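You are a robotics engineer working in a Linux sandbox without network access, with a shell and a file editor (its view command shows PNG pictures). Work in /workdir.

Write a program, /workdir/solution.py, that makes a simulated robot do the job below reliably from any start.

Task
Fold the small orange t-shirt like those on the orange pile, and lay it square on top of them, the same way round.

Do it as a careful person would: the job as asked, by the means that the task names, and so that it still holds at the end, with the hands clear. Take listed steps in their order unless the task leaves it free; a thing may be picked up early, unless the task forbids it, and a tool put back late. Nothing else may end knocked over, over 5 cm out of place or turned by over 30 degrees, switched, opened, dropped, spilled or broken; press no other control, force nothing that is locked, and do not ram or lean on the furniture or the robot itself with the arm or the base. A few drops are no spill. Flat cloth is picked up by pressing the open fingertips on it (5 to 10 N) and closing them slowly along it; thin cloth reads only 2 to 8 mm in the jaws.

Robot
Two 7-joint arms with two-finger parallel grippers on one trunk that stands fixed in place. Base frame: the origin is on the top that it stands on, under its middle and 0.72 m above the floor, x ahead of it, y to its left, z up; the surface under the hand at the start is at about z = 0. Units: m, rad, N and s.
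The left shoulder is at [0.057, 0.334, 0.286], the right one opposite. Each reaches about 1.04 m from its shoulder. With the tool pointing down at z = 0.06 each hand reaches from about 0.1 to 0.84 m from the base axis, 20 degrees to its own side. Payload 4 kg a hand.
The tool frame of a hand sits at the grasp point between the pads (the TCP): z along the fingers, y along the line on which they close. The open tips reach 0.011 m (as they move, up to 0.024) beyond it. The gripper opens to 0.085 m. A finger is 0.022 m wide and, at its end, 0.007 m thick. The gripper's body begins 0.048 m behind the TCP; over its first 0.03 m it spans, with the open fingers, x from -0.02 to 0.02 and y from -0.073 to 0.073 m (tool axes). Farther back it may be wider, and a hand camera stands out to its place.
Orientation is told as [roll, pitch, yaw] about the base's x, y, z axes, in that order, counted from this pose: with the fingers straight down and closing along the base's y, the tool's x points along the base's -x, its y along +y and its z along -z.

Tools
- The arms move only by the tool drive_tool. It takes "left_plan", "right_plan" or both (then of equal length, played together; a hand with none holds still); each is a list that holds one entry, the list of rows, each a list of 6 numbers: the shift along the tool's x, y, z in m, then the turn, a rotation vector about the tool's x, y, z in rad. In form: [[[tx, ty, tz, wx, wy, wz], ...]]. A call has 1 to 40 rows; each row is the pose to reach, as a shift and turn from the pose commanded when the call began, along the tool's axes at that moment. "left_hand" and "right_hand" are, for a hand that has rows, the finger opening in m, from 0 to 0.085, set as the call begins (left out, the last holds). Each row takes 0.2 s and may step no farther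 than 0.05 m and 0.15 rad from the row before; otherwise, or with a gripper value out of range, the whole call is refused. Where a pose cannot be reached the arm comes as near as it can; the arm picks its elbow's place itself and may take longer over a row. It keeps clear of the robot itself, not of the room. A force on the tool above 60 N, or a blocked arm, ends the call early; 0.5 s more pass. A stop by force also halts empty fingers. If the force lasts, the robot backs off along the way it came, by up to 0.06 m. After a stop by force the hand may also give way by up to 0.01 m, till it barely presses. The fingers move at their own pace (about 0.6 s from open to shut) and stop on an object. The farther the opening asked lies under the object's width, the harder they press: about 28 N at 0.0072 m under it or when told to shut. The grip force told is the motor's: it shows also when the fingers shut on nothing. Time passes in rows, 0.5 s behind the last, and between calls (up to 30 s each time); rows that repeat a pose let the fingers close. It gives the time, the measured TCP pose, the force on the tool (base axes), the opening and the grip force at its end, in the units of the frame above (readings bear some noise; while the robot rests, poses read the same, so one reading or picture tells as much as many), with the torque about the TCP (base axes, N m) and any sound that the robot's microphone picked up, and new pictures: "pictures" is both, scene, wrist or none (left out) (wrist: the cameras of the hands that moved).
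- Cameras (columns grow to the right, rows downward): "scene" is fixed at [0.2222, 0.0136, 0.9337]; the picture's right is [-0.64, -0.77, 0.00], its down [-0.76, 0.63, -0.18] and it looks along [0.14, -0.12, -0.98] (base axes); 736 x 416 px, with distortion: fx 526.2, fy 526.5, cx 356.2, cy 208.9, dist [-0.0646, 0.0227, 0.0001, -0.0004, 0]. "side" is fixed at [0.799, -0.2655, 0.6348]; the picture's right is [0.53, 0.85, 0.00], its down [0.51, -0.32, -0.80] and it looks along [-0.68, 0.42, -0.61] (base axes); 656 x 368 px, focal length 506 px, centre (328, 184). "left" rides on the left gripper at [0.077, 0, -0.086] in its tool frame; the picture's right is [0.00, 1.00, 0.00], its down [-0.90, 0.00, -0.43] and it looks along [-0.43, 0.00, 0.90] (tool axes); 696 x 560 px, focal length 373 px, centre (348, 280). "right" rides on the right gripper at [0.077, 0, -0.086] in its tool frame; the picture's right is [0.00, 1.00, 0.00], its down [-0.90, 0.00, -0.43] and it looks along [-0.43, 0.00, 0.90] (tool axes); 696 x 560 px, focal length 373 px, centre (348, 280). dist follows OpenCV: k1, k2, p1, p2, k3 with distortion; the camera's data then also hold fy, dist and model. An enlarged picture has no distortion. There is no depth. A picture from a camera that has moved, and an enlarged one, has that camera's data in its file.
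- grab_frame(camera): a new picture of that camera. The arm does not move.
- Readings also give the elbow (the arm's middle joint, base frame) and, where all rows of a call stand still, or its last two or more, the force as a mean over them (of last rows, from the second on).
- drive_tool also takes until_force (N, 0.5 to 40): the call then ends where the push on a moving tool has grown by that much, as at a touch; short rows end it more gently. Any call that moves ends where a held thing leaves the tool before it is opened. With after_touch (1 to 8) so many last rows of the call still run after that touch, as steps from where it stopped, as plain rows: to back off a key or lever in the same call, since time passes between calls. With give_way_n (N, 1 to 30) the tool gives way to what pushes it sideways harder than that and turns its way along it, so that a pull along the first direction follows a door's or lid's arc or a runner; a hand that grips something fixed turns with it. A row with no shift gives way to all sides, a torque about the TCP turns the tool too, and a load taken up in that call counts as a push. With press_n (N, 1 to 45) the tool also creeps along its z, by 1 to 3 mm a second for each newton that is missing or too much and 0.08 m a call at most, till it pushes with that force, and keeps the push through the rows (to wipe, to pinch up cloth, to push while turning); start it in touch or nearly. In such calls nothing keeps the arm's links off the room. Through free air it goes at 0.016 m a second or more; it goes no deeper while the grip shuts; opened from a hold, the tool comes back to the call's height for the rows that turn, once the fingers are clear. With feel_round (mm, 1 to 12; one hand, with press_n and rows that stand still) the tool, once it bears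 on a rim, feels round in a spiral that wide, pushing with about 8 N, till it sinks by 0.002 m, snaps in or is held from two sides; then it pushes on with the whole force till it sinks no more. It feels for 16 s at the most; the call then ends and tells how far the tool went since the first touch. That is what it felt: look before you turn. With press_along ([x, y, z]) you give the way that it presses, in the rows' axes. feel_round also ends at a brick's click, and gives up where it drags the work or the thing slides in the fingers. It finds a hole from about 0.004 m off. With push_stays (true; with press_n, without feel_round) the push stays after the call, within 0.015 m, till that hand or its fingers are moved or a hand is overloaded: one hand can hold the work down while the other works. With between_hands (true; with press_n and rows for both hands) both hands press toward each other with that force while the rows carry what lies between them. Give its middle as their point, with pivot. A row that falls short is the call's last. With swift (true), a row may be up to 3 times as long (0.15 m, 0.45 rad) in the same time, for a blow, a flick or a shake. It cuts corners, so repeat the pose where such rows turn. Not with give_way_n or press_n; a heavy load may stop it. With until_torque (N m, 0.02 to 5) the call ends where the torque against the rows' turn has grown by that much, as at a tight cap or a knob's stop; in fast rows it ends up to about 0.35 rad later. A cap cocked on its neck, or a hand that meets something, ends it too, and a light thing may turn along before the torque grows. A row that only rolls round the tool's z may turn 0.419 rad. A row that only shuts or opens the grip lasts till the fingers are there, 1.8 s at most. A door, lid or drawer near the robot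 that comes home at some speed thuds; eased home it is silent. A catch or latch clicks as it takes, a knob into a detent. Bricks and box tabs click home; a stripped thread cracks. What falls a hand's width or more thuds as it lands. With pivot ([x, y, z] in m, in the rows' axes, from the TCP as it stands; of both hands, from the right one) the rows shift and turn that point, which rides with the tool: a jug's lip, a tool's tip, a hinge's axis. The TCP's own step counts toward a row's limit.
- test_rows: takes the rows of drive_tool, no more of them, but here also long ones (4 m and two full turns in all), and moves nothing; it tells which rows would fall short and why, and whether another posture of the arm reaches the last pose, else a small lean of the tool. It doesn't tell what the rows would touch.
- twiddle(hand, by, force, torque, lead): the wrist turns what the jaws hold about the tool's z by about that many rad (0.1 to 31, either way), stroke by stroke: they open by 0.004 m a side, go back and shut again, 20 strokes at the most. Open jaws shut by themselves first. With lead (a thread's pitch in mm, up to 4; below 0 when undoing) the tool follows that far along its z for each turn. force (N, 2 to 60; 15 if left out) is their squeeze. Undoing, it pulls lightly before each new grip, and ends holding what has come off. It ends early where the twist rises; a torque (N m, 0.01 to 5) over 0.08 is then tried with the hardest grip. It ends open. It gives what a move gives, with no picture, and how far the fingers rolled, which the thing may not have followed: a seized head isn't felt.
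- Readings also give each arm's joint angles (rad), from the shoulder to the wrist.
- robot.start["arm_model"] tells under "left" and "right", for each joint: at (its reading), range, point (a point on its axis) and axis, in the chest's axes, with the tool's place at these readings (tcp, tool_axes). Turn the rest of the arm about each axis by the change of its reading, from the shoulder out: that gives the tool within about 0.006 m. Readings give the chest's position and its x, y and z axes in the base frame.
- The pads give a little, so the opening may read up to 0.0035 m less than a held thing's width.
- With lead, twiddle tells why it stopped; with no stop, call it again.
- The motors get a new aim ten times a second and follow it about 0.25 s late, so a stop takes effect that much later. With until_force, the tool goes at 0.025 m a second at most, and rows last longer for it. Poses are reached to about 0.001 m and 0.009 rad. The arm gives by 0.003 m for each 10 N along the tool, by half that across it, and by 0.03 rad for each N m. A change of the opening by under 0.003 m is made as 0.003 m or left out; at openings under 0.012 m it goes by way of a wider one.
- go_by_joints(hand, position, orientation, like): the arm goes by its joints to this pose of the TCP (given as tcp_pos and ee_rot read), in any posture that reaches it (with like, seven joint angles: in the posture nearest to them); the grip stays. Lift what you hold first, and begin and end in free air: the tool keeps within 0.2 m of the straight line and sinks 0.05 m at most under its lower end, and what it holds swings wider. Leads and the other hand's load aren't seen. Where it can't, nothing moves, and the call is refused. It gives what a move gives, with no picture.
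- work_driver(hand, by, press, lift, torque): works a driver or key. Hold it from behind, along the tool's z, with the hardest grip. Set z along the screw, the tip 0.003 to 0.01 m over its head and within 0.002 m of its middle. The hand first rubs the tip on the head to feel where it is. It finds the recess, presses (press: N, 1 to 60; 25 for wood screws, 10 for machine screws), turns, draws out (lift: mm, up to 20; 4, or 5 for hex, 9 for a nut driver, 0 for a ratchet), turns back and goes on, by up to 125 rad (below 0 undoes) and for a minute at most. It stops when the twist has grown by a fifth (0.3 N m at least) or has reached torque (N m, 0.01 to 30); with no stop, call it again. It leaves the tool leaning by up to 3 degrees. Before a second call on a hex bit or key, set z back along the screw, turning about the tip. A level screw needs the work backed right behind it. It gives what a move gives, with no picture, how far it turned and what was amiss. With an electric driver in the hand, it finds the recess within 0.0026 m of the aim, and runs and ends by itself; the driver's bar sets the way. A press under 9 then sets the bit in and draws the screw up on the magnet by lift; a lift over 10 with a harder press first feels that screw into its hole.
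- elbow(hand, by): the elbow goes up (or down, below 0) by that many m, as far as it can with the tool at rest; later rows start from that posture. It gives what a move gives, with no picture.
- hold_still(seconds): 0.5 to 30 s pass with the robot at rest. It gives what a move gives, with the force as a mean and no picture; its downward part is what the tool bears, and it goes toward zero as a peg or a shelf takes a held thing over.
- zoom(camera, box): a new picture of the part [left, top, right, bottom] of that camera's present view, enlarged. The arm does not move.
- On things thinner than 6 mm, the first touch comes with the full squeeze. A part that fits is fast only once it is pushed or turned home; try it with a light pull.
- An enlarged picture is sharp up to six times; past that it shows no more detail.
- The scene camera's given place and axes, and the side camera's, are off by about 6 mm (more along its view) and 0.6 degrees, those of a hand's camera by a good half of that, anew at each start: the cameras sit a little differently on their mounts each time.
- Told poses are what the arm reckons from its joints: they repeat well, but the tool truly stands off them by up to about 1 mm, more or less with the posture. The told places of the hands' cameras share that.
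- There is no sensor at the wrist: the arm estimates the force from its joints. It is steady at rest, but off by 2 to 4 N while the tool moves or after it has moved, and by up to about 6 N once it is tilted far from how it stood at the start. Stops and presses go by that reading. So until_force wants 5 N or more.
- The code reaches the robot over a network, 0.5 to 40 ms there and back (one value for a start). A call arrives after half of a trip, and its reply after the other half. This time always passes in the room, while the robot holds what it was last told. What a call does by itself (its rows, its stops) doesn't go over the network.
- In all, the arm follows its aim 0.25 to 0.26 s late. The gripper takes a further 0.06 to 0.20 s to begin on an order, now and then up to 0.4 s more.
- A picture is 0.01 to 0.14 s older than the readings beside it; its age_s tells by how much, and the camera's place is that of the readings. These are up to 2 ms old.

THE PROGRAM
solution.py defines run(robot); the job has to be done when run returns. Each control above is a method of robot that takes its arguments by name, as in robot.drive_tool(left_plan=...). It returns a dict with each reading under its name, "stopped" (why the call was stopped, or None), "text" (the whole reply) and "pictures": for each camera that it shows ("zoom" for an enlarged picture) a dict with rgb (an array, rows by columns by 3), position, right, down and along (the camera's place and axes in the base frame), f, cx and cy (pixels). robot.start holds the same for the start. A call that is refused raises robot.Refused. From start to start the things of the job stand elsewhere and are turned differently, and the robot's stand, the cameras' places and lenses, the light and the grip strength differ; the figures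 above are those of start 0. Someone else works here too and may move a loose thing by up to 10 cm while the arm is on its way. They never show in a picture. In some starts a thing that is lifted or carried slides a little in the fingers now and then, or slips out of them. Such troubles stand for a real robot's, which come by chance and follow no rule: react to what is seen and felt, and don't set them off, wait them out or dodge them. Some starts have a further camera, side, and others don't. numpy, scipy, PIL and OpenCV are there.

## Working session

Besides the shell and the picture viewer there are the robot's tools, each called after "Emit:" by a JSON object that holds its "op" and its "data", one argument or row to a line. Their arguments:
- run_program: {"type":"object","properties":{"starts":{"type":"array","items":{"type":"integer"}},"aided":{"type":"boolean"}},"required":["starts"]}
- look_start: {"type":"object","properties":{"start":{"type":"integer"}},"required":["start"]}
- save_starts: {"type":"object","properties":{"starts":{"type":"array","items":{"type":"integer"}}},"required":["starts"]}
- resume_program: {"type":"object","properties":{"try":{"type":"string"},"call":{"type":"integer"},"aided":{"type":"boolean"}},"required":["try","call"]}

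Start 0 reads:
time_s: 0.0
left_tcp_pos: [0.4069, 0.2135, 0.2773]
left_ee_rot: [0.0, 0.0, 0.0]
left_wrist_force: [0.0, 0.0, 0.0]
left_wrist_torque: [0.0, 0.0, 0.0]
left_width: 0.0853
left_gripper_force: 0.0
left_joint angles: [-0.59, 0.445, -1.293, 1.738, 0.443, 1.3, 2.34]
left_elbow: [0.2, 0.436, 0.6681]
right_tcp_pos: [0.4193, -0.189, 0.3532]
right_ee_rot: [0.002, -0.002, 0.0]
right_wrist_force: [0.0, 0.0, 0.0]
right_wrist_torque: [0.0, 0.0, 0.0]
right_width: 0.0853
right_gripper_force: 0.0
right_joint angles: [-0.391, 0.323, -1.051, 1.491, 0.279, 1.487, 2.482]
right_elbow: [0.175, -0.3869, 0.687]
chest position: [-0.0, 0.0, 0.2857]
chest axes: [[1.0, 0.0, 0.0], [0.0, 1.0, 0.0], [0.0, 0.0, 1.0]]
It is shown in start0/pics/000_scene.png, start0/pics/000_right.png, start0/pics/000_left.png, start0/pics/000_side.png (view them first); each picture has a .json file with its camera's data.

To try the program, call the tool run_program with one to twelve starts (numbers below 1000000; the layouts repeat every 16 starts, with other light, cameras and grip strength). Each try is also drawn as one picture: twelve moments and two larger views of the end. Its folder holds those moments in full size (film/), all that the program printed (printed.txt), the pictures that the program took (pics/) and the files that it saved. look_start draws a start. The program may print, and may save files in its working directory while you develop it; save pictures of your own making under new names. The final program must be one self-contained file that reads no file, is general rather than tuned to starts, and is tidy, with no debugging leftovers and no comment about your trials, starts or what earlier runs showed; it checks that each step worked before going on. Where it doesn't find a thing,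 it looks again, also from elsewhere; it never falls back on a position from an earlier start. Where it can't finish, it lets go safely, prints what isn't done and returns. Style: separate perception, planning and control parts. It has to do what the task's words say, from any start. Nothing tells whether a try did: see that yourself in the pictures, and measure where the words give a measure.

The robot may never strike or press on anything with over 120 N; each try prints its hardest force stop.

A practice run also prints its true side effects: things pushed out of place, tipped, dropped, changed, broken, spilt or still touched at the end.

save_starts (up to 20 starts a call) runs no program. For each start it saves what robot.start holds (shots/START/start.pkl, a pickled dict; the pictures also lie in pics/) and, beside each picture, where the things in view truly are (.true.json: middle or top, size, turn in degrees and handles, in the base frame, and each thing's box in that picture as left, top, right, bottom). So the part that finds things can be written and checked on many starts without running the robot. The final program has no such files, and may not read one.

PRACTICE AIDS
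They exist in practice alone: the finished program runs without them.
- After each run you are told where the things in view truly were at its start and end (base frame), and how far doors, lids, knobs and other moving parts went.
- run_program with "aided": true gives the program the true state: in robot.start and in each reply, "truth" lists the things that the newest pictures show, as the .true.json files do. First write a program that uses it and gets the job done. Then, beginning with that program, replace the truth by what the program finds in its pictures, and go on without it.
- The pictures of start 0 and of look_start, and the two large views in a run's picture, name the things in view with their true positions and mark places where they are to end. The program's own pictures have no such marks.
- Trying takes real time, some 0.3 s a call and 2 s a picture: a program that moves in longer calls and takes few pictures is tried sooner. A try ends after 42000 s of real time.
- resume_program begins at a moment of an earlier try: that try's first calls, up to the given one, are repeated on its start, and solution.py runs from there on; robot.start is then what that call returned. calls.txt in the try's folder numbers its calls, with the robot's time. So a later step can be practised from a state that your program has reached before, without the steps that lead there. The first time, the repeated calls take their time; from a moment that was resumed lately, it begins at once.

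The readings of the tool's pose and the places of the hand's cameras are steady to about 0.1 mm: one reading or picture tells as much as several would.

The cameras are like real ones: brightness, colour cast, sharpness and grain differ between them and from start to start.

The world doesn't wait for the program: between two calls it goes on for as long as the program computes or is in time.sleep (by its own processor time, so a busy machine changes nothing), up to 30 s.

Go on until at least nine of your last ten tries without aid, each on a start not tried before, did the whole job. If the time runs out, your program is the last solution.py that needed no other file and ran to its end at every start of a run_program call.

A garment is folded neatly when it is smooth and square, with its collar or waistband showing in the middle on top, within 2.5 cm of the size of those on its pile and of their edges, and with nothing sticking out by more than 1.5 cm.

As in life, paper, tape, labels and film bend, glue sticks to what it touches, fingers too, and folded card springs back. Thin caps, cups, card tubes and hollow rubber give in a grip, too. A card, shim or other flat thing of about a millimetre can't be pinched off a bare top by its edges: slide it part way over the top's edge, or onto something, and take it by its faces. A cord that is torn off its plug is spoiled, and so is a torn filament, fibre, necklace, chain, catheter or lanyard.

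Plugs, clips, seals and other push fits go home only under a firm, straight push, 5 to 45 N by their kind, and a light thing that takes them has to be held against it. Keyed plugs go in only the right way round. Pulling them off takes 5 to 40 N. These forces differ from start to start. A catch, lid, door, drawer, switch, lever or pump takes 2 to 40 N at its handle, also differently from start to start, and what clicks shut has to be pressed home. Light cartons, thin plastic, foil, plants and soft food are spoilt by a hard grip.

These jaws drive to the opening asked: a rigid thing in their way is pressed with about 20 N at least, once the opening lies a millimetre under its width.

```bash
cd /workdir; ls -laR . | head -50; cat start0/pics/*.json; nproc; free -g; python3 -c "import cv2, scipy, numpy; print(cv2.__version__, scipy.__version__, numpy.__version__)"; pip list 2>/dev/null | head -80
```

```text
.:
total 16
drwxr-xr-x  4 agent agent 4096 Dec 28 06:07 .
drwxr-xr-x 22 root  root  4096 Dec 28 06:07 ..
drwxr-xr-x  2 agent agent 4096 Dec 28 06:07 pics
drwxr-xr-x  3 agent agent 4096 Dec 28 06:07 start0

./pics:
total 8
drwxr-xr-x 2 agent agent 4096 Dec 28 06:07 .
drwxr-xr-x 4 agent agent 4096 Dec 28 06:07 ..

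./start0:
total 12
drwxr-xr-x 3 agent agent 4096 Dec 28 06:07 .
drwxr-xr-x 4 agent agent 4096 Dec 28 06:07 ..
drwxr-xr-x 2 agent agent 4096 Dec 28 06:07 pics

./start0/pics:
total 1860
drwxr-xr-x 2 agent agent   4096 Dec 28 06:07 .
drwxr-xr-x 3 agent agent   4096 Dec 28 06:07 ..
-rw-r--r-- 1 agent agent    196 Jan  1  1970 000_left.json
-rw-r--r-- 1 agent agent 430788 Jan  1  1970 000_left.png
-rw-r--r-- 1 agent agent    194 Jan  1  1970 000_right.json
-rw-r--r-- 1 agent agent 554990 Jan  1  1970 000_right.png
-rw-r--r-- 1 agent agent    278 Jan  1  1970 000_scene.json
-rw-r--r-- 1 agent agent 495144 Jan  1  1970 000_scene.png
-rw-r--r-- 1 agent agent    196 Jan  1  1970 000_side.json
-rw-r--r-- 1 agent agent 391233 Jan  1  1970 000_side.png
{"position": [0.3299, 0.2141, 0.3642], "right": [0.0006, 1.0, -0.0009], "down": [0.9029, -0.0002, 0.4299], "along": [0.4299, -0.001, -0.9029], "f": 372.9, "cx": 348.0, "cy": 280.0, "age_s": 0.039}{"position": [0.343, -0.1902, 0.439], "right": [0.0006, 1.0, 0.0006], "down": [0.9022, -0.0008, 0.4314], "along": [0.4314, 0.0003, -0.9022], "f": 372.9, "cx": 348.0, "cy": 280.0, "age_s": 0.028}{"position": [0.2222, 0.0136, 0.9337], "right": [-0.6373, -0.7706, 0.0], "down": [-0.7578, 0.6266, -0.1818], "along": [0.1401, -0.1159, -0.9833], "f": 526.2, "cx": 356.2, "cy": 208.9, "fy": 526.5, "dist": [-0.0646, 0.0227, 0.0001, -0.0004, 0], "model": "radial", "age_s": 0.027}{"position": [0.799, -0.2655, 0.6348], "right": [0.5275, 0.8496, 0.0], "down": [0.5145, -0.3195, -0.7957], "along": [-0.676, 0.4197, -0.6057], "f": 505.5, "cx": 328.0, "cy": 184.0, "age_s": 0.016}2
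               total        used        free      shared  buff/cache   available
Mem:               3           0           3           0           0           3
Swap:              0           0           0
4.12.0 1.16.1 2.3.5
```

View /workdir/start0/pics/000_scene.png

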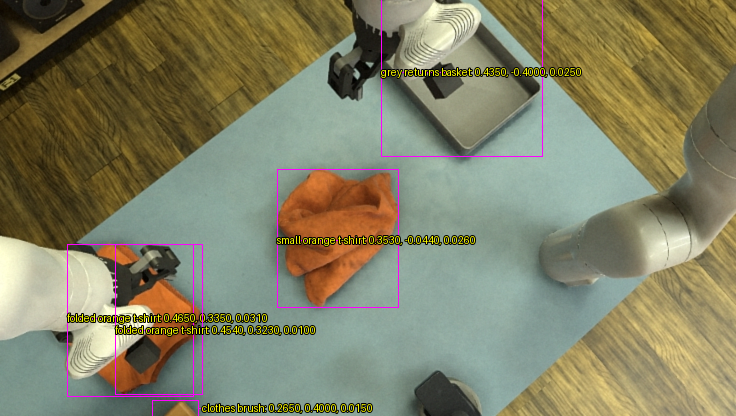

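View /workdir/start0/pics/000_side.png

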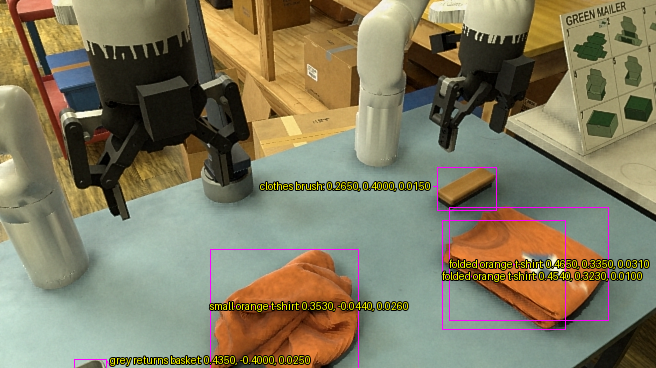

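View /workdir/start0/pics/000_left.png

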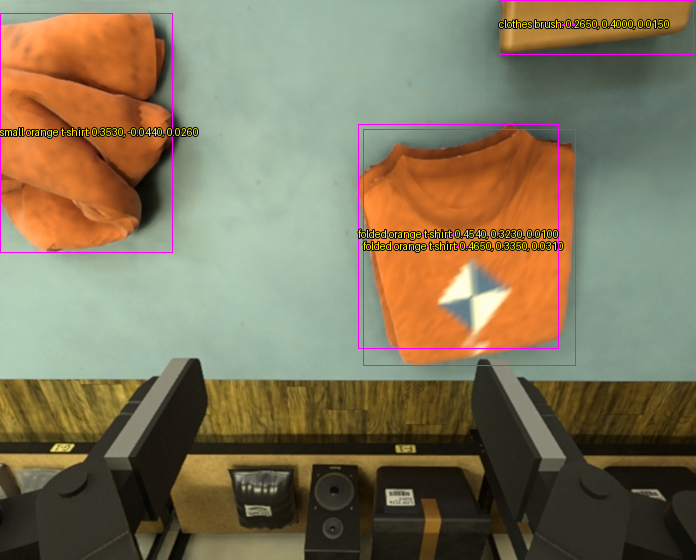

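View /workdir/start0/pics/000_right.png

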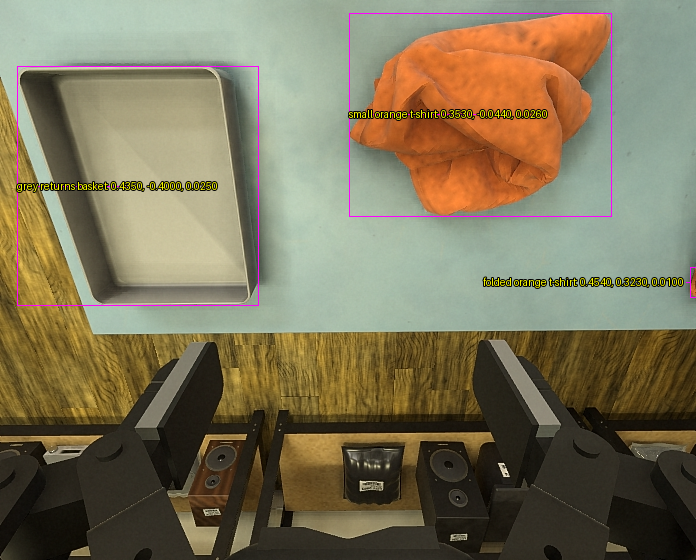

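Emit:
{"op": "save_starts", "data": {
  "starts": [0,1,2,3,4,5,6,7,8,9,10,11,12,13,14,15]
}}

```text
shots/0: start.pkl, pics/000_scene.true.json, pics/000_right.true.json, pics/000_left.true.json, pics/000_side.true.json
shots/1: start.pkl, pics/000_scene.true.json, pics/000_right.true.json, pics/000_left.true.json, pics/000_side.true.json
shots/2: start.pkl, pics/000_scene.true.json, pics/000_right.true.json, pics/000_left.true.json, pics/000_side.true.json
shots/3: start.pkl, pics/000_scene.true.json, pics/000_right.true.json, pics/000_left.true.json, pics/000_side.true.json
shots/4: start.pkl, pics/000_scene.true.json, pics/000_right.true.json, pics/000_left.true.json, pics/000_side.true.json
shots/5: start.pkl, pics/000_scene.true.json, pics/000_right.true.json, pics/000_left.true.json, pics/000_side.true.json
shots/6: start.pkl, pics/000_scene.true.json, pics/000_right.true.json, pics/000_left.true.json, pics/000_side.true.json
shots/7: start.pkl, pics/000_scene.true.json, pics/000_right.true.json, pics/000_left.true.json, pics/000_side.true.json
shots/8: start.pkl, pics/000_scene.true.json, pics/000_right.true.json, pics/000_left.true.json, pics/000_side.true.json
shots/9: start.pkl, pics/000_scene.true.json, pics/000_right.true.json, pics/000_left.true.json, pics/000_side.true.json
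shots/10: start.pkl, pics/000_scene.true.json, pics/000_right.true.json, pics/000_left.true.json, pics/000_side.true.json
shots/11: start.pkl, pics/000_scene.true.json, pics/000_right.true.json, pics/000_left.true.json, pics/000_side.true.json
shots/12: start.pkl, pics/000_scene.true.json, pics/000_right.true.json, pics/000_left.true.json, pics/000_side.true.json
shots/13: start.pkl, pics/000_scene.true.json, pics/000_right.true.json, pics/000_left.true.json, pics/000_side.true.json
shots/14: start.pkl, pics/000_scene.true.json, pics/000_right.true.json, pics/000_left.true.json, pics/000_side.true.json
shots/15: start.pkl, pics/000_scene.true.json, pics/000_right.true.json, pics/000_left.true.json, pics/000_side.true.json
```

```bash
cd /workdir; ls shots/0/pics; cat shots/0/pics/000_scene.true.json; echo; python3 -c "
import pickle
d=pickle.load(open('shots/0/start.pkl','rb'))
for k,v in d.items():
    if k=='pictures':
        for c,p in v.items(): print(c,{a:(b if a!='rgb' else b.shape) for a,b in p.items()})
    else: print(k,v)
"
python3 - <<'E'
import pickle, numpy as np, cv2
for name in ['scene','left','right','side']:
  ims=[]
  for s in range(16):
    d=pickle.load(open(f'/workdir/shots/{s}/start.pkl','rb'))
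    if name in d['pictures']:
        im=d['pictures'][name]['rgb'][:,:,::-1].copy()
    else: im=np.zeros((100,100,3),np.uint8)
    print(s,name,im.shape)
    im=cv2.resize(im,(490,280) if name in('scene','side') else (420,340),interpolation=cv2.INTER_AREA)
    cv2.putText(im,str(s),(5,25),0,0.9,(0,0,255),2)
    ims.append(im)
  cv2.imwrite(f'/workdir/m_{name}.png',np.vstack([np.hstack(ims[i*4:i*4+4]) for i in range(4)]))
E
```

```text
000_left.json
000_left.png
000_left.true.json
000_right.json
000_right.png
000_right.true.json
000_scene.json
000_scene.png
000_scene.true.json
000_side.json
000_side.png
000_side.true.json
{"time_s": 0.0, "things": [{"name": "small orange t-shirt", "centre": [0.353, -0.044, 0.026], "corners": [[0.459, -0.094, 0.005], [0.425, 0.026, 0.031], [0.266, 0.059, 0.007], [0.305, -0.148, 0.008]], "top_z": 0.073, "own_corners": [[0.336, -0.036, 0.001], [0.363, -0.097, 0.001], [0.38, -0.135, 0.005], [0.297, 0.038, 0.001]], "lies_open": 0.24, "neck": [0.338, -0.158, 0.001], "box": [277, 169, 398, 307]}, {"name": "folded orange t-shirt", "centre": [0.465, 0.335, 0.031], "size": [0.189, 0.229, 0.021], "yaw": 102.0, "tilt": 0, "foot_top_z": [0.021, 0.042], "box": [67, 244, 193, 396]}, {"name": "folded orange t-shirt", "centre": [0.454, 0.323, 0.01], "size": [0.189, 0.229, 0.021], "yaw": 99.0, "tilt": 0, "foot_top_z": [-0.002, 0.022], "box": [115, 244, 202, 394]}, {"name": "clothes brush", "centre": [0.265, 0.4, 0.015], "size": [0.135, 0.042, 0.03], "yaw": 96.0, "tilt": 0, "foot_top_z": [0.0, 0.03], "box": [152, 400, 198, 429]}, {"name": "grey returns basket", "centre": [0.435, -0.4, 0.025], "size": [0.19, 0.25, 0.05], "yaw": 90.0, "tilt": 0, "foot_top_z": [0.0, 0.05], "box": [381, -6, 542, 156]}]}
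stopped None
text time_s: 0.0
left_tcp_pos: [0.4069, 0.2135, 0.2773]
left_ee_rot: [0.0, 0.0, 0.0]
left_wrist_force: [0.0, 0.0, 0.0]
left_wrist_torque: [0.0, 0.0, 0.0]
left_width: 0.0853
left_gripper_force: 0.0
left_joint angles: [-0.59, 0.445, -1.293, 1.738, 0.443, 1.3, 2.34]
left_elbow: [0.2, 0.436, 0.6681]
right_tcp_pos: [0.4193, -0.189, 0.3532]
right_ee_rot: [0.002, -0.002, 0.0]
right_wrist_force: [0.0, 0.0, 0.0]
right_wrist_torque: [0.0, 0.0, 0.0]
right_width: 0.0853
right_gripper_force: 0.0
right_joint angles: [-0.391, 0.323, -1.051, 1.491, 0.279, 1.487, 2.482]
right_elbow: [0.175, -0.3869, 0.687]
chest position: [-0.0, 0.0, 0.2857]
chest axes: [[1.0, 0.0, 0.0], [0.0, 1.0, 0.0], [0.0, 0.0, 1.0]]
time_s 0.0
left_tcp_pos [0.4069, 0.2135, 0.2773]
left_ee_rot [0.0, 0.0, 0.0]
left_wrist_force [0.0, 0.0, 0.0]
left_wrist_torque [0.0, 0.0, 0.0]
left_width 0.0853
left_gripper_force 0.0
left_joint angles [-0.59, 0.445, -1.293, 1.738, 0.443, 1.3, 2.34]
left_elbow [0.2, 0.436, 0.6681]
right_tcp_pos [0.4193, -0.189, 0.3532]
right_ee_rot [0.002, -0.002, 0.0]
right_wrist_force [0.0, 0.0, 0.0]
right_wrist_torque [0.0, 0.0, 0.0]
right_width 0.0853
right_gripper_force 0.0
right_joint angles [-0.391, 0.323, -1.051, 1.491, 0.279, 1.487, 2.482]
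right_elbow [0.175, -0.3869, 0.687]
chest position [-0.0, 0.0, 0.2857]
chest axes [[1.0, 0.0, 0.0], [0.0, 1.0, 0.0], [0.0, 0.0, 1.0]]
scene {'position': array([0.2222, 0.0136, 0.9337]), 'right': array([-0.6373, -0.7706,  0.    ]), 'down': array([-0.7578,  0.6266, -0.1818]), 'along': array([ 0.1401, -0.1159, -0.9833]), 'f': 526.2, 'cx': 356.2, 'cy': 208.9, 'fy': 526.5, 'dist': array([-0.0646,  0.0227,  0.0001, -0.0004,  0.    ]), 'model': 'radial', 'age_s': 0.027, 'rgb': (416, 736, 3)}
right {'position': array([ 0.343 , -0.1902,  0.439 ]), 'right': array([6.e-04, 1.e+00, 6.e-04]), 'down': array([ 9.022e-01, -8.000e-04,  4.314e-01]), 'along': array([ 4.314e-01,  3.000e-04, -9.022e-01]), 'f': 372.9, 'cx': 348.0, 'cy': 280.0, 'age_s': 0.028, 'rgb': (560, 696, 3)}
left {'position': array([0.3299, 0.2141, 0.3642]), 'right': array([ 6.e-04,  1.e+00, -9.e-04]), 'down': array([ 9.029e-01, -2.000e-04,  4.299e-01]), 'along': array([ 0.4299, -0.001 , -0.9029]), 'f': 372.9, 'cx': 348.0, 'cy': 280.0, 'age_s': 0.039, 'rgb': (560, 696, 3)}
side {'position': array([ 0.799 , -0.2655,  0.6348]), 'right': array([0.5275, 0.8496, 0.    ]), 'down': array([ 0.5145, -0.3195, -0.7957]), 'along': array([-0.676 ,  0.4197, -0.6057]), 'f': 505.5, 'cx': 328.0, 'cy': 184.0, 'age_s': 0.016, 'rgb': (368, 656, 3)}
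arm_model {'left': {'at': [-0.58992, 0.44454, -1.29311, 1.73887, 0.44331, 1.30097, 2.34066], 'range': [[-3.05433, 3.05433], [-2.19911, 2.19911], [-3.05433, 3.05433], [0.03491, 2.53073], [-3.05433, 3.05433], [-2.04204, 2.04204], [-3.05433, 3.05433]], 'point': [[0.06, 0.33, -0.1283], [0.057, 0.3345, 0.0], [0.1286, 0.3901, 0.19], [0.2002, 0.4359, 0.3825], [0.3363, 0.2871, 0.3295], [0.4072, 0.2137, 0.3012], [0.407, 0.2136, 0.1337]], 'axis': [[0.0, 0.0, -1.0], [-0.5564, 0.8309, 0.0], [0.3574, 0.2393, 0.9028], [0.5689, 0.7108, -0.4136], [0.6704, -0.6922, -0.2673], [0.7182, 0.6958, -0.0003], [-0.0007, 0.0002, -1.0]], 'slides': [False, False, False, False, False, False, False], 'tcp': [0.4069, 0.2136, -0.0083], 'tool_axes': [[-1.0, 0.0003, 0.0007], [0.0003, 1.0, 0.0002], [-0.0007, 0.0002, -1.0]]}, 'right': {'at': [-0.3913, 0.32236, -1.05086, 1.49121, 0.27925, 1.48737, 2.48133], 'range': [[-3.05433, 3.05433], [-2.19911, 2.19911], [-3.05433, 3.05433], [0.03491, 2.53073], [-3.05433, 3.05433], [-2.04204, 2.04204], [-3.05433, 3.05433]], 'point': [[0.06, -0.33, -0.1283], [0.0579, -0.335, 0.0], [0.1171, -0.3663, 0.1996], [0.1751, -0.3868, 0.4009], [0.3356, -0.2545, 0.3857], [0.4189, -0.1897, 0.377], [0.419, -0.1893, 0.2096]], 'axis': [[0.0, 0.0, 1.0], [0.3814, 0.9244, 0.0], [-0.2929, 0.1208, -0.9485], [-0.5714, 0.7732, 0.2749], [-0.7875, -0.6109, 0.0814], [-0.6129, 0.7901, 0.0002], [-0.0014, -0.0013, 1.0]], 'slides': [False, False, False, False, False, False, False], 'tcp': [0.4192, -0.1891, 0.0675], 'tool_axes': [[-1.0, 0.0005, -0.0014], [0.0005, 1.0, 0.0013], [0.0014, 0.0013, -1.0]]}}
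0 scene (416, 736, 3)
1 scene (416, 736, 3)
2 scene (416, 736, 3)
3 scene (416, 736, 3)
4 scene (416, 736, 3)
5 scene (416, 736, 3)
6 scene (416, 736, 3)
7 scene (416, 736, 3)
8 scene (416, 736, 3)
9 scene (416, 736, 3)
10 scene (416, 736, 3)
11 scene (416, 736, 3)
12 scene (416, 736, 3)
13 scene (416, 736, 3)
14 scene (416, 736, 3)
15 scene (416, 736, 3)
0 left (560, 696, 3)
1 left (560, 696, 3)
2 left (560, 696, 3)
3 left (560, 696, 3)
4 left (560, 696, 3)
5 left (560, 696, 3)
6 left (560, 696, 3)
7 left (560, 696, 3)
8 left (560, 696, 3)
9 left (560, 696, 3)
10 left (560, 696, 3)
11 left (560, 696, 3)
12 left (560, 696, 3)
13 left (560, 696, 3)
14 left (560, 696, 3)
15 left (560, 696, 3)
0 right (560, 696, 3)
1 right (560, 696, 3)
2 right (560, 696, 3)
3 right (560, 696, 3)
4 right (560, 696, 3)
5 right (560, 696, 3)
6 right (560, 696, 3)
7 right (560, 696, 3)
8 right (560, 696, 3)
9 right (560, 696, 3)
10 right (560, 696, 3)
11 right (560, 696, 3)
12 right (560, 696, 3)
13 right (560, 696, 3)
14 right (560, 696, 3)
15 right (560, 696, 3)
0 side (368, 656, 3)
1 side (368, 656, 3)
2 side (368, 656, 3)
3 side (368, 656, 3)
4 side (368, 656, 3)
5 side (368, 656, 3)
6 side (368, 656, 3)
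7 side (368, 656, 3)
8 side (368, 656, 3)
9 side (368, 656, 3)
10 side (368, 656, 3)
11 side (368, 656, 3)
12 side (368, 656, 3)
13 side (368, 656, 3)
14 side (368, 656, 3)
15 side (368, 656, 3)
```

View /workdir/m_scene.png

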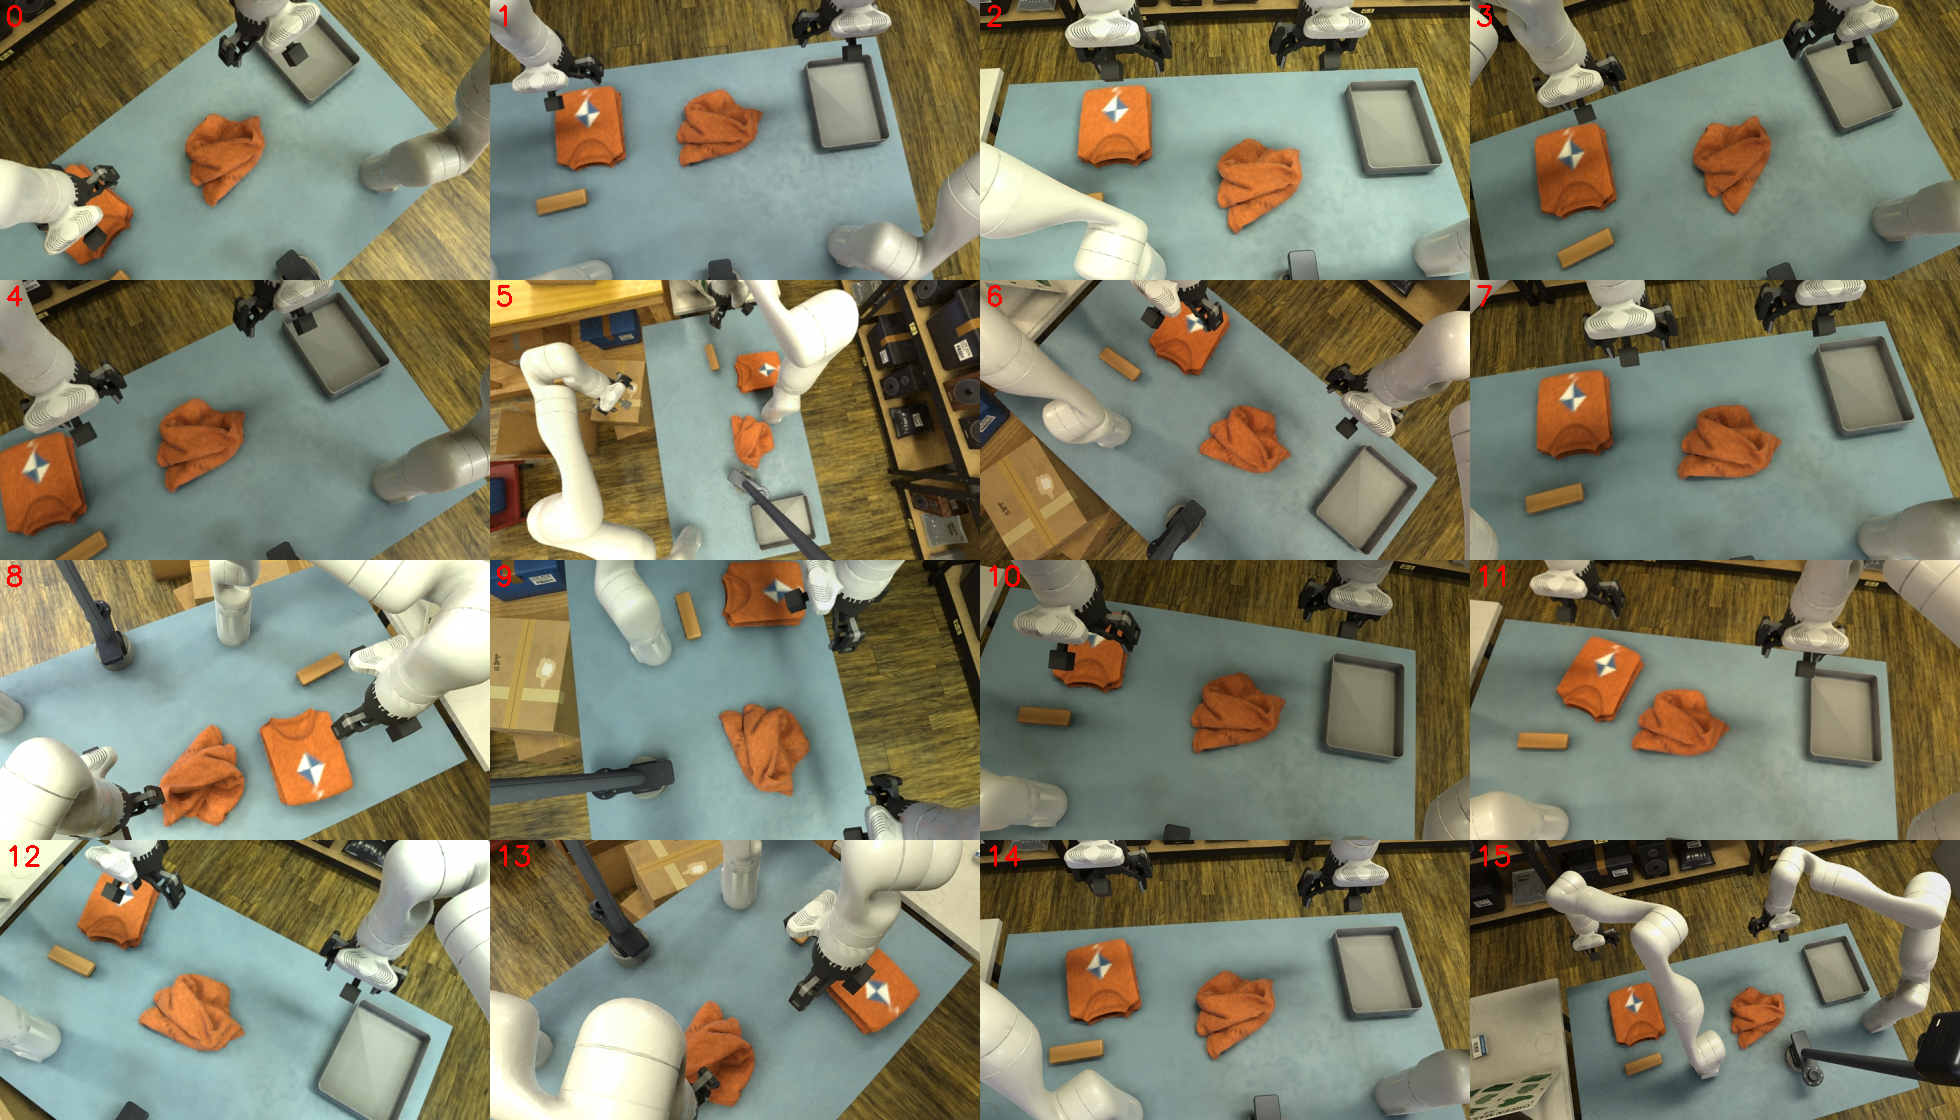

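```bash
cd /workdir; python3 - <<'E'
import pickle, json, numpy as np
for s in range(16):
    d=pickle.load(open(f'shots/{s}/start.pkl','rb'))
    T={}
    for c in ['scene','left','right','side']:
        for t in json.load(open(f'shots/{s}/pics/000_{c}.true.json'))['things']:
            t.pop('box',None)
            T[(t['name'],tuple(t['centre']))]=t
    print('==',s,'L',d['left_tcp_pos'],d['left_ee_rot'],'R',d['right_tcp_pos'],d['right_ee_rot'],'chest',d['chest position'])
    print('   shoulders',d['arm_model']['left']['point'][1],d['arm_model']['right']['point'][1],'scene',d['pictures']['scene']['position'],d['pictures']['scene']['f'],'side',d['pictures']['side']['position'])
    for t in T.values():
        if 'small' in t['name']: print('   ',t['centre'],t['own_corners'],t['neck'],t['lies_open'])
        else: print('   ',t['name'][:12],t['centre'],t['size'],t['yaw'])
E
```

```text
== 0 L [0.4069, 0.2135, 0.2773] [0.0, 0.0, 0.0] R [0.4193, -0.189, 0.3532] [0.002, -0.002, 0.0] chest [-0.0, 0.0, 0.2857]
   shoulders [0.057, 0.3345, 0.0] [0.0579, -0.335, 0.0] scene [0.2222 0.0136 0.9337] 526.2 side [ 0.799  -0.2655  0.6348]
    [0.353, -0.044, 0.026] [[0.336, -0.036, 0.001], [0.363, -0.097, 0.001], [0.38, -0.135, 0.005], [0.297, 0.038, 0.001]] [0.338, -0.158, 0.001] 0.24
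    folded orang [0.465, 0.335, 0.031] [0.189, 0.229, 0.021] 102.0
    folded orang [0.454, 0.323, 0.01] [0.189, 0.229, 0.021] 99.0
    clothes brus [0.265, 0.4, 0.015] [0.135, 0.042, 0.03] 96.0
    grey returns [0.435, -0.4, 0.025] [0.19, 0.25, 0.05] 90.0
== 1 L [0.4816, 0.2526, 0.2693] [0.0, 0.0, 0.001] R [0.4735, -0.2673, 0.3436] [0.0, -0.002, 0.0] chest [0.0, 0.0002, 0.2858]
   shoulders [0.0591, 0.3353, 0.0] [0.0568, -0.3343, 0.0] scene [ 0.1551 -0.0246  0.9701] 538.3 side [ 0.7545 -0.4068  0.7053]
    [0.411, -0.03, 0.026] [[0.393, -0.022, 0.001], [0.424, -0.082, 0.001], [0.443, -0.119, 0.005], [0.35, 0.049, 0.001]] [0.403, -0.144, 0.001] 0.24
    folded orang [0.457, 0.317, 0.031] [0.189, 0.229, 0.021] 91.0
    folded orang [0.447, 0.313, 0.01] [0.189, 0.229, 0.021] 88.0
    grey returns [0.435, -0.4, 0.025] [0.19, 0.25, 0.05] 90.0
    clothes brus [0.265, 0.4, 0.015] [0.135, 0.042, 0.03] 96.0
== 2 L [0.3471, 0.3019, 0.3508] [0.002, 0.0, -0.002] R [0.3761, -0.0097, 0.317] [0.002, 0.0, 0.0] chest [-0.0002, 0.0, 0.2857]
   shoulders [0.0652, 0.3285, 0.0] [0.0638, -0.3338, 0.0] scene [-0.0356  0.1686  0.8353] 538.3 side [0.7397 0.355  0.6182]
    [0.257, 0.065, 0.026] [[0.238, 0.066, 0.001], [0.288, 0.022, 0.001], [0.32, -0.006, 0.005], [0.171, 0.115, 0.001]] [0.293, -0.044, 0.001] 0.24
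    folded orang [0.425, 0.42, 0.031] [0.189, 0.229, 0.021] 93.0
    folded orang [0.415, 0.414, 0.01] [0.189, 0.229, 0.021] 90.0
    clothes brus [0.215, 0.5, 0.015] [0.135, 0.042, 0.03] 96.0
    grey returns [0.385, -0.3, 0.025] [0.19, 0.25, 0.05] 90.0
== 3 L [0.4879, 0.2387, 0.3068] [-0.002, 0.0, -0.002] R [0.4222, -0.183, 0.3405] [0.0, -0.002, 0.0] chest [0.0001, -0.0, 0.2857]
   shoulders [0.0574, 0.3347, 0.0] [0.0581, -0.335, 0.0] scene [0.1595 0.1404 0.917 ] 538.3 side [0.8891 0.1393 0.6474]
    [0.343, -0.012, 0.026] [[0.324, -0.014, 0.001], [0.379, -0.052, 0.001], [0.414, -0.075, 0.005], [0.251, 0.027, 0.001]] [0.392, -0.117, 0.001] 0.24
    folded orang [0.46, 0.379, 0.031] [0.189, 0.229, 0.021] 84.0
    folded orang [0.45, 0.383, 0.01] [0.189, 0.229, 0.021] 81.0
    grey returns [0.435, -0.4, 0.025] [0.19, 0.25, 0.05] 90.0
    clothes brus [0.265, 0.4, 0.015] [0.135, 0.042, 0.03] 96.0
== 4 L [0.4226, 0.1816, 0.322] [0.0, 0.0, 0.0] R [0.4268, -0.1702, 0.3147] [0.0, 0.002, 0.0] chest [-0.0, 0.0001, 0.2858]
   shoulders [0.0598, 0.3354, 0.0] [0.0591, -0.3353, 0.0] scene [0.1309 0.0583 0.8843] 538.3 side [0.769  0.1888 0.6679]
    [0.374, 0.043, 0.026] [[0.358, 0.053, 0.001], [0.38, -0.01, 0.001], [0.395, -0.049, 0.005], [0.323, 0.128, 0.001]] [0.353, -0.07, 0.001] 0.24
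    grey returns [0.435, -0.4, 0.025] [0.19, 0.25, 0.05] 90.0
    folded orang [0.46, 0.425, 0.031] [0.189, 0.229, 0.021] 81.0
    folded orang [0.45, 0.428, 0.01] [0.189, 0.229, 0.021] 78.0
    clothes brus [0.265, 0.4, 0.015] [0.135, 0.042, 0.03] 96.0
== 5 L [0.5437, -0.011, 0.2856] [0.0, 0.0, 0.0] R [0.3936, -0.4447, 0.3377] [0.0, -0.002, 0.0] chest [0.0, 0.0, 0.2858]
   shoulders [0.0625, 0.3348, 0.0] [0.0629, -0.3345, 0.0] scene [ 0.1253 -0.0615  1.0149] 323.6 side [ 0.9005 -0.3895  0.6982]
    [0.078, -0.176, 0.026] [[0.096, -0.173, 0.001], [0.039, -0.139, 0.001], [0.002, -0.118, 0.005], [0.171, -0.209, 0.001]] [0.022, -0.075, 0.001] 0.24
    clothes brus [0.449, -0.4, 0.015] [0.135, 0.042, 0.03] -39.0
    folded orang [0.221, -0.466, 0.031] [0.189, 0.229, 0.021] -47.0
    folded orang [0.227, -0.458, 0.01] [0.189, 0.229, 0.021] -50.0
== 6 L [0.3736, 0.2681, 0.3483] [0.0, 0.0, 0.0] R [0.4512, -0.089, 0.3136] [0.0, 0.0, -0.002] chest [0.0, -0.0, 0.2857]
   shoulders [0.065, 0.3281, 0.0] [0.0616, -0.3351, 0.0] scene [0.1885 0.0417 0.9193] 465.7 side [0.7554 0.3715 0.6552]
    [0.286, 0.016, 0.026] [[0.267, 0.02, 0.001], [0.309, -0.032, 0.001], [0.336, -0.065, 0.005], [0.21, 0.08, 0.001]] [0.302, -0.098, 0.001] 0.24
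    folded orang [0.425, 0.356, 0.031] [0.189, 0.229, 0.021] 100.0
    folded orang [0.414, 0.344, 0.01] [0.189, 0.229, 0.021] 97.0
    grey returns [0.385, -0.35, 0.025] [0.19, 0.25, 0.05] 90.0
    clothes brus [0.215, 0.45, 0.015] [0.135, 0.042, 0.03] 96.0
== 7 L [0.4408, 0.1331, 0.3221] [0.0, 0.0, 0.0] R [0.4362, -0.1449, 0.3401] [0.0, 0.0, 0.0] chest [-0.0001, 0.0001, 0.2857]
   shoulders [0.0603, 0.3354, 0.0] [0.0598, -0.3354, 0.0] scene [0.0827 0.063  0.859 ] 538.3 side [0.6998 0.1628 0.7288]
    [0.333, -0.018, 0.026] [[0.318, -0.007, 0.001], [0.331, -0.072, 0.001], [0.339, -0.113, 0.005], [0.295, 0.073, 0.001]] [0.294, -0.127, 0.001] 0.24
    folded orang [0.474, 0.35, 0.031] [0.189, 0.229, 0.021] 90.0
    folded orang [0.464, 0.347, 0.01] [0.189, 0.229, 0.021] 87.0
    grey returns [0.435, -0.4, 0.025] [0.19, 0.25, 0.05] 90.0
    clothes brus [0.265, 0.4, 0.015] [0.135, 0.042, 0.03] 96.0
== 8 L [0.4837, 0.4038, 0.3081] [0.0, -0.002, 0.0] R [0.4582, -0.0337, 0.2558] [0.0, 0.0, 0.0] chest [0.0, -0.0001, 0.2858]
   shoulders [0.0629, 0.3345, 0.0] [0.0626, -0.3347, 0.0] scene [0.5614 0.1245 0.8968] 538.3 side [0.2775 0.7945 0.6241]
    [0.41, 0.103, 0.026] [[0.392, 0.105, 0.001], [0.438, 0.057, 0.001], [0.467, 0.027, 0.005], [0.329, 0.16, 0.001]] [0.436, -0.009, 0.001] 0.24
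    folded orang [0.459, 0.359, 0.031] [0.189, 0.229, 0.021] 82.0
    folded orang [0.449, 0.363, 0.01] [0.189, 0.229, 0.021] 80.0
    grey returns [0.435, -0.3, 0.025] [0.19, 0.25, 0.05] 90.0
    clothes brus [0.265, 0.5, 0.015] [0.135, 0.042, 0.03] 96.0
== 9 L [0.4161, 0.1957, 0.3371] [0.0, 0.0, 0.0] R [0.4347, -0.1495, 0.2889] [0.001, -0.002, 0.0] chest [-0.0, 0.0002, 0.2857]
   shoulders [0.0576, 0.3348, 0.0] [0.0599, -0.3354, 0.0] scene [ 0.1968 -0.0291  0.9283] 538.3 side [ 0.8402 -0.1788  0.5527]
    [0.299, 0.028, 0.026] [[0.282, 0.034, 0.001], [0.317, -0.023, 0.001], [0.339, -0.059, 0.005], [0.232, 0.101, 0.001]] [0.302, -0.087, 0.001] 0.24
    grey returns [0.335, -0.4, 0.025] [0.19, 0.25, 0.05] 90.0
    folded orang [0.379, 0.429, 0.031] [0.189, 0.229, 0.021] 82.0
    folded orang [0.369, 0.433, 0.01] [0.189, 0.229, 0.021] 79.0
== 10 L [0.3395, 0.1619, 0.3591] [0.0, 0.0, -0.002] R [0.4916, -0.2314, 0.2967] [0.0, 0.0, 0.0] chest [0.0001, -0.0001, 0.2859]
   shoulders [0.0613, 0.3352, 0.0] [0.0579, -0.3349, 0.0] scene [ 0.0951 -0.0815  0.8935] 538.3 side [ 0.7853 -0.152   0.7397]
    [0.359, -0.073, 0.026] [[0.341, -0.07, 0.001], [0.384, -0.121, 0.001], [0.411, -0.153, 0.005], [0.282, -0.012, 0.001]] [0.379, -0.187, 0.001] 0.24
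    grey returns [0.435, -0.4, 0.025] [0.19, 0.25, 0.05] 90.0
    folded orang [0.47, 0.328, 0.031] [0.189, 0.229, 0.021] 94.0
    folded orang [0.458, 0.322, 0.01] [0.189, 0.229, 0.021] 91.0
    clothes brus [0.265, 0.4, 0.015] [0.135, 0.042, 0.03] 96.0
== 11 L [0.4939, 0.227, 0.3087] [0.0, 0.0, 0.0] R [0.4227, -0.1806, 0.3443] [0.0, 0.0, 0.0] chest [-0.0, -0.0001, 0.2858]
   shoulders [0.0576, 0.3348, 0.0] [0.0582, -0.3351, 0.0] scene [ 0.0964 -0.0515  0.9018] 513.4 side [0.9263 0.1514 0.5884]
    [0.356, 0.048, 0.026] [[0.34, 0.058, 0.001], [0.362, -0.005, 0.001], [0.377, -0.045, 0.005], [0.305, 0.133, 0.001]] [0.334, -0.065, 0.001] 0.24
    folded orang [0.465, 0.29, 0.031] [0.189, 0.229, 0.021] 73.0
    folded orang [0.455, 0.288, 0.01] [0.189, 0.229, 0.021] 71.0
    grey returns [0.435, -0.4, 0.025] [0.19, 0.25, 0.05] 90.0
    clothes brus [0.265, 0.4, 0.015] [0.135, 0.042, 0.03] 96.0
== 12 L [0.4296, 0.165, 0.2926] [0.0, 0.0, 0.0] R [0.4847, -0.2461, 0.2667] [0.001, -0.002, 0.0] chest [0.0002, -0.0, 0.2858]
   shoulders [0.0594, 0.3353, 0.0] [0.0573, -0.3347, 0.0] scene [ 0.1525 -0.2009  0.8886] 538.3 side [0.816  0.2241 0.6412]
    [0.315, 0.042, 0.026] [[0.298, 0.05, 0.001], [0.327, -0.011, 0.001], [0.345, -0.049, 0.005], [0.256, 0.121, 0.001]] [0.305, -0.073, 0.001] 0.24
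    grey returns [0.435, -0.4, 0.025] [0.19, 0.25, 0.05] 90.0
    folded orang [0.462, 0.391, 0.031] [0.189, 0.229, 0.021] 108.0
    folded orang [0.453, 0.381, 0.01] [0.189, 0.229, 0.021] 105.0
    clothes brus [0.265, 0.4, 0.015] [0.135, 0.042, 0.03] 96.0
== 13 L [0.4331, 0.1543, 0.2634] [0.0, 0.0, 0.0] R [0.4326, -0.1556, 0.2729] [0.0, 0.0, -0.002] chest [-0.0, 0.0001, 0.2859]
   shoulders [0.0596, 0.3354, 0.0] [0.0597, -0.3354, 0.0] scene [ 0.5083 -0.127   0.8203] 538.3 side [0.0388 0.3776 0.7   ]
    [0.347, -0.033, 0.026] [[0.329, -0.028, 0.001], [0.366, -0.084, 0.001], [0.389, -0.118, 0.005], [0.277, 0.037, 0.001]] [0.353, -0.148, 0.001] 0.24
    folded orang [0.47, 0.376, 0.031] [0.189, 0.229, 0.021] 84.0
    folded orang [0.46, 0.379, 0.01] [0.189, 0.229, 0.021] 81.0
    grey returns [0.435, -0.4, 0.025] [0.19, 0.25, 0.05] 90.0
    clothes brus [0.265, 0.4, 0.015] [0.135, 0.042, 0.03] 96.0
== 14 L [0.4675, 0.278, 0.3274] [0.0, -0.004, -0.002] R [0.4337, -0.1533, 0.2891] [0.0, 0.0, -0.002] chest [-0.0, 0.0002, 0.2857]
   shoulders [0.057, 0.3345, 0.0] [0.0597, -0.3354, 0.0] scene [-0.0118  0.1089  0.9022] 538.3 side [0.8558 0.2132 0.6656]
    [0.302, 0.05, 0.026] [[0.283, 0.05, 0.001], [0.334, 0.007, 0.001], [0.366, -0.02, 0.005], [0.215, 0.098, 0.001]] [0.34, -0.059, 0.001] 0.24
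    folded orang [0.406, 0.399, 0.031] [0.189, 0.229, 0.021] 101.0
    folded orang [0.395, 0.387, 0.01] [0.189, 0.229, 0.021] 98.0
    grey returns [0.385, -0.35, 0.025] [0.19, 0.25, 0.05] 90.0
    clothes brus [0.215, 0.45, 0.015] [0.135, 0.042, 0.03] 96.0
== 15 L [0.4692, 0.5882, 0.2683] [0.0, 0.0, -0.002] R [0.3741, 0.0399, 0.3008] [-0.002, 0.0, 0.0] chest [0.0002, -0.0001, 0.2858]
   shoulders [0.0586, 0.3352, 0.0] [0.0641, -0.3334, 0.0] scene [-0.1427  0.3794  1.313 ] 538.3 side [-0.3968  0.4713  0.7021]
    [0.189, 0.106, 0.026] [[0.17, 0.11, 0.001], [0.212, 0.057, 0.001], [0.238, 0.025, 0.005], [0.114, 0.171, 0.001]] [0.204, -0.008, 0.001] 0.24
    folded orang [0.304, 0.544, 0.031] [0.189, 0.229, 0.021] 92.0
    folded orang [0.294, 0.539, 0.01] [0.189, 0.229, 0.021] 89.0
    grey returns [0.285, -0.25, 0.025] [0.19, 0.25, 0.05] 90.0
    clothes brus [0.115, 0.55, 0.015] [0.135, 0.042, 0.03] 96.0
```

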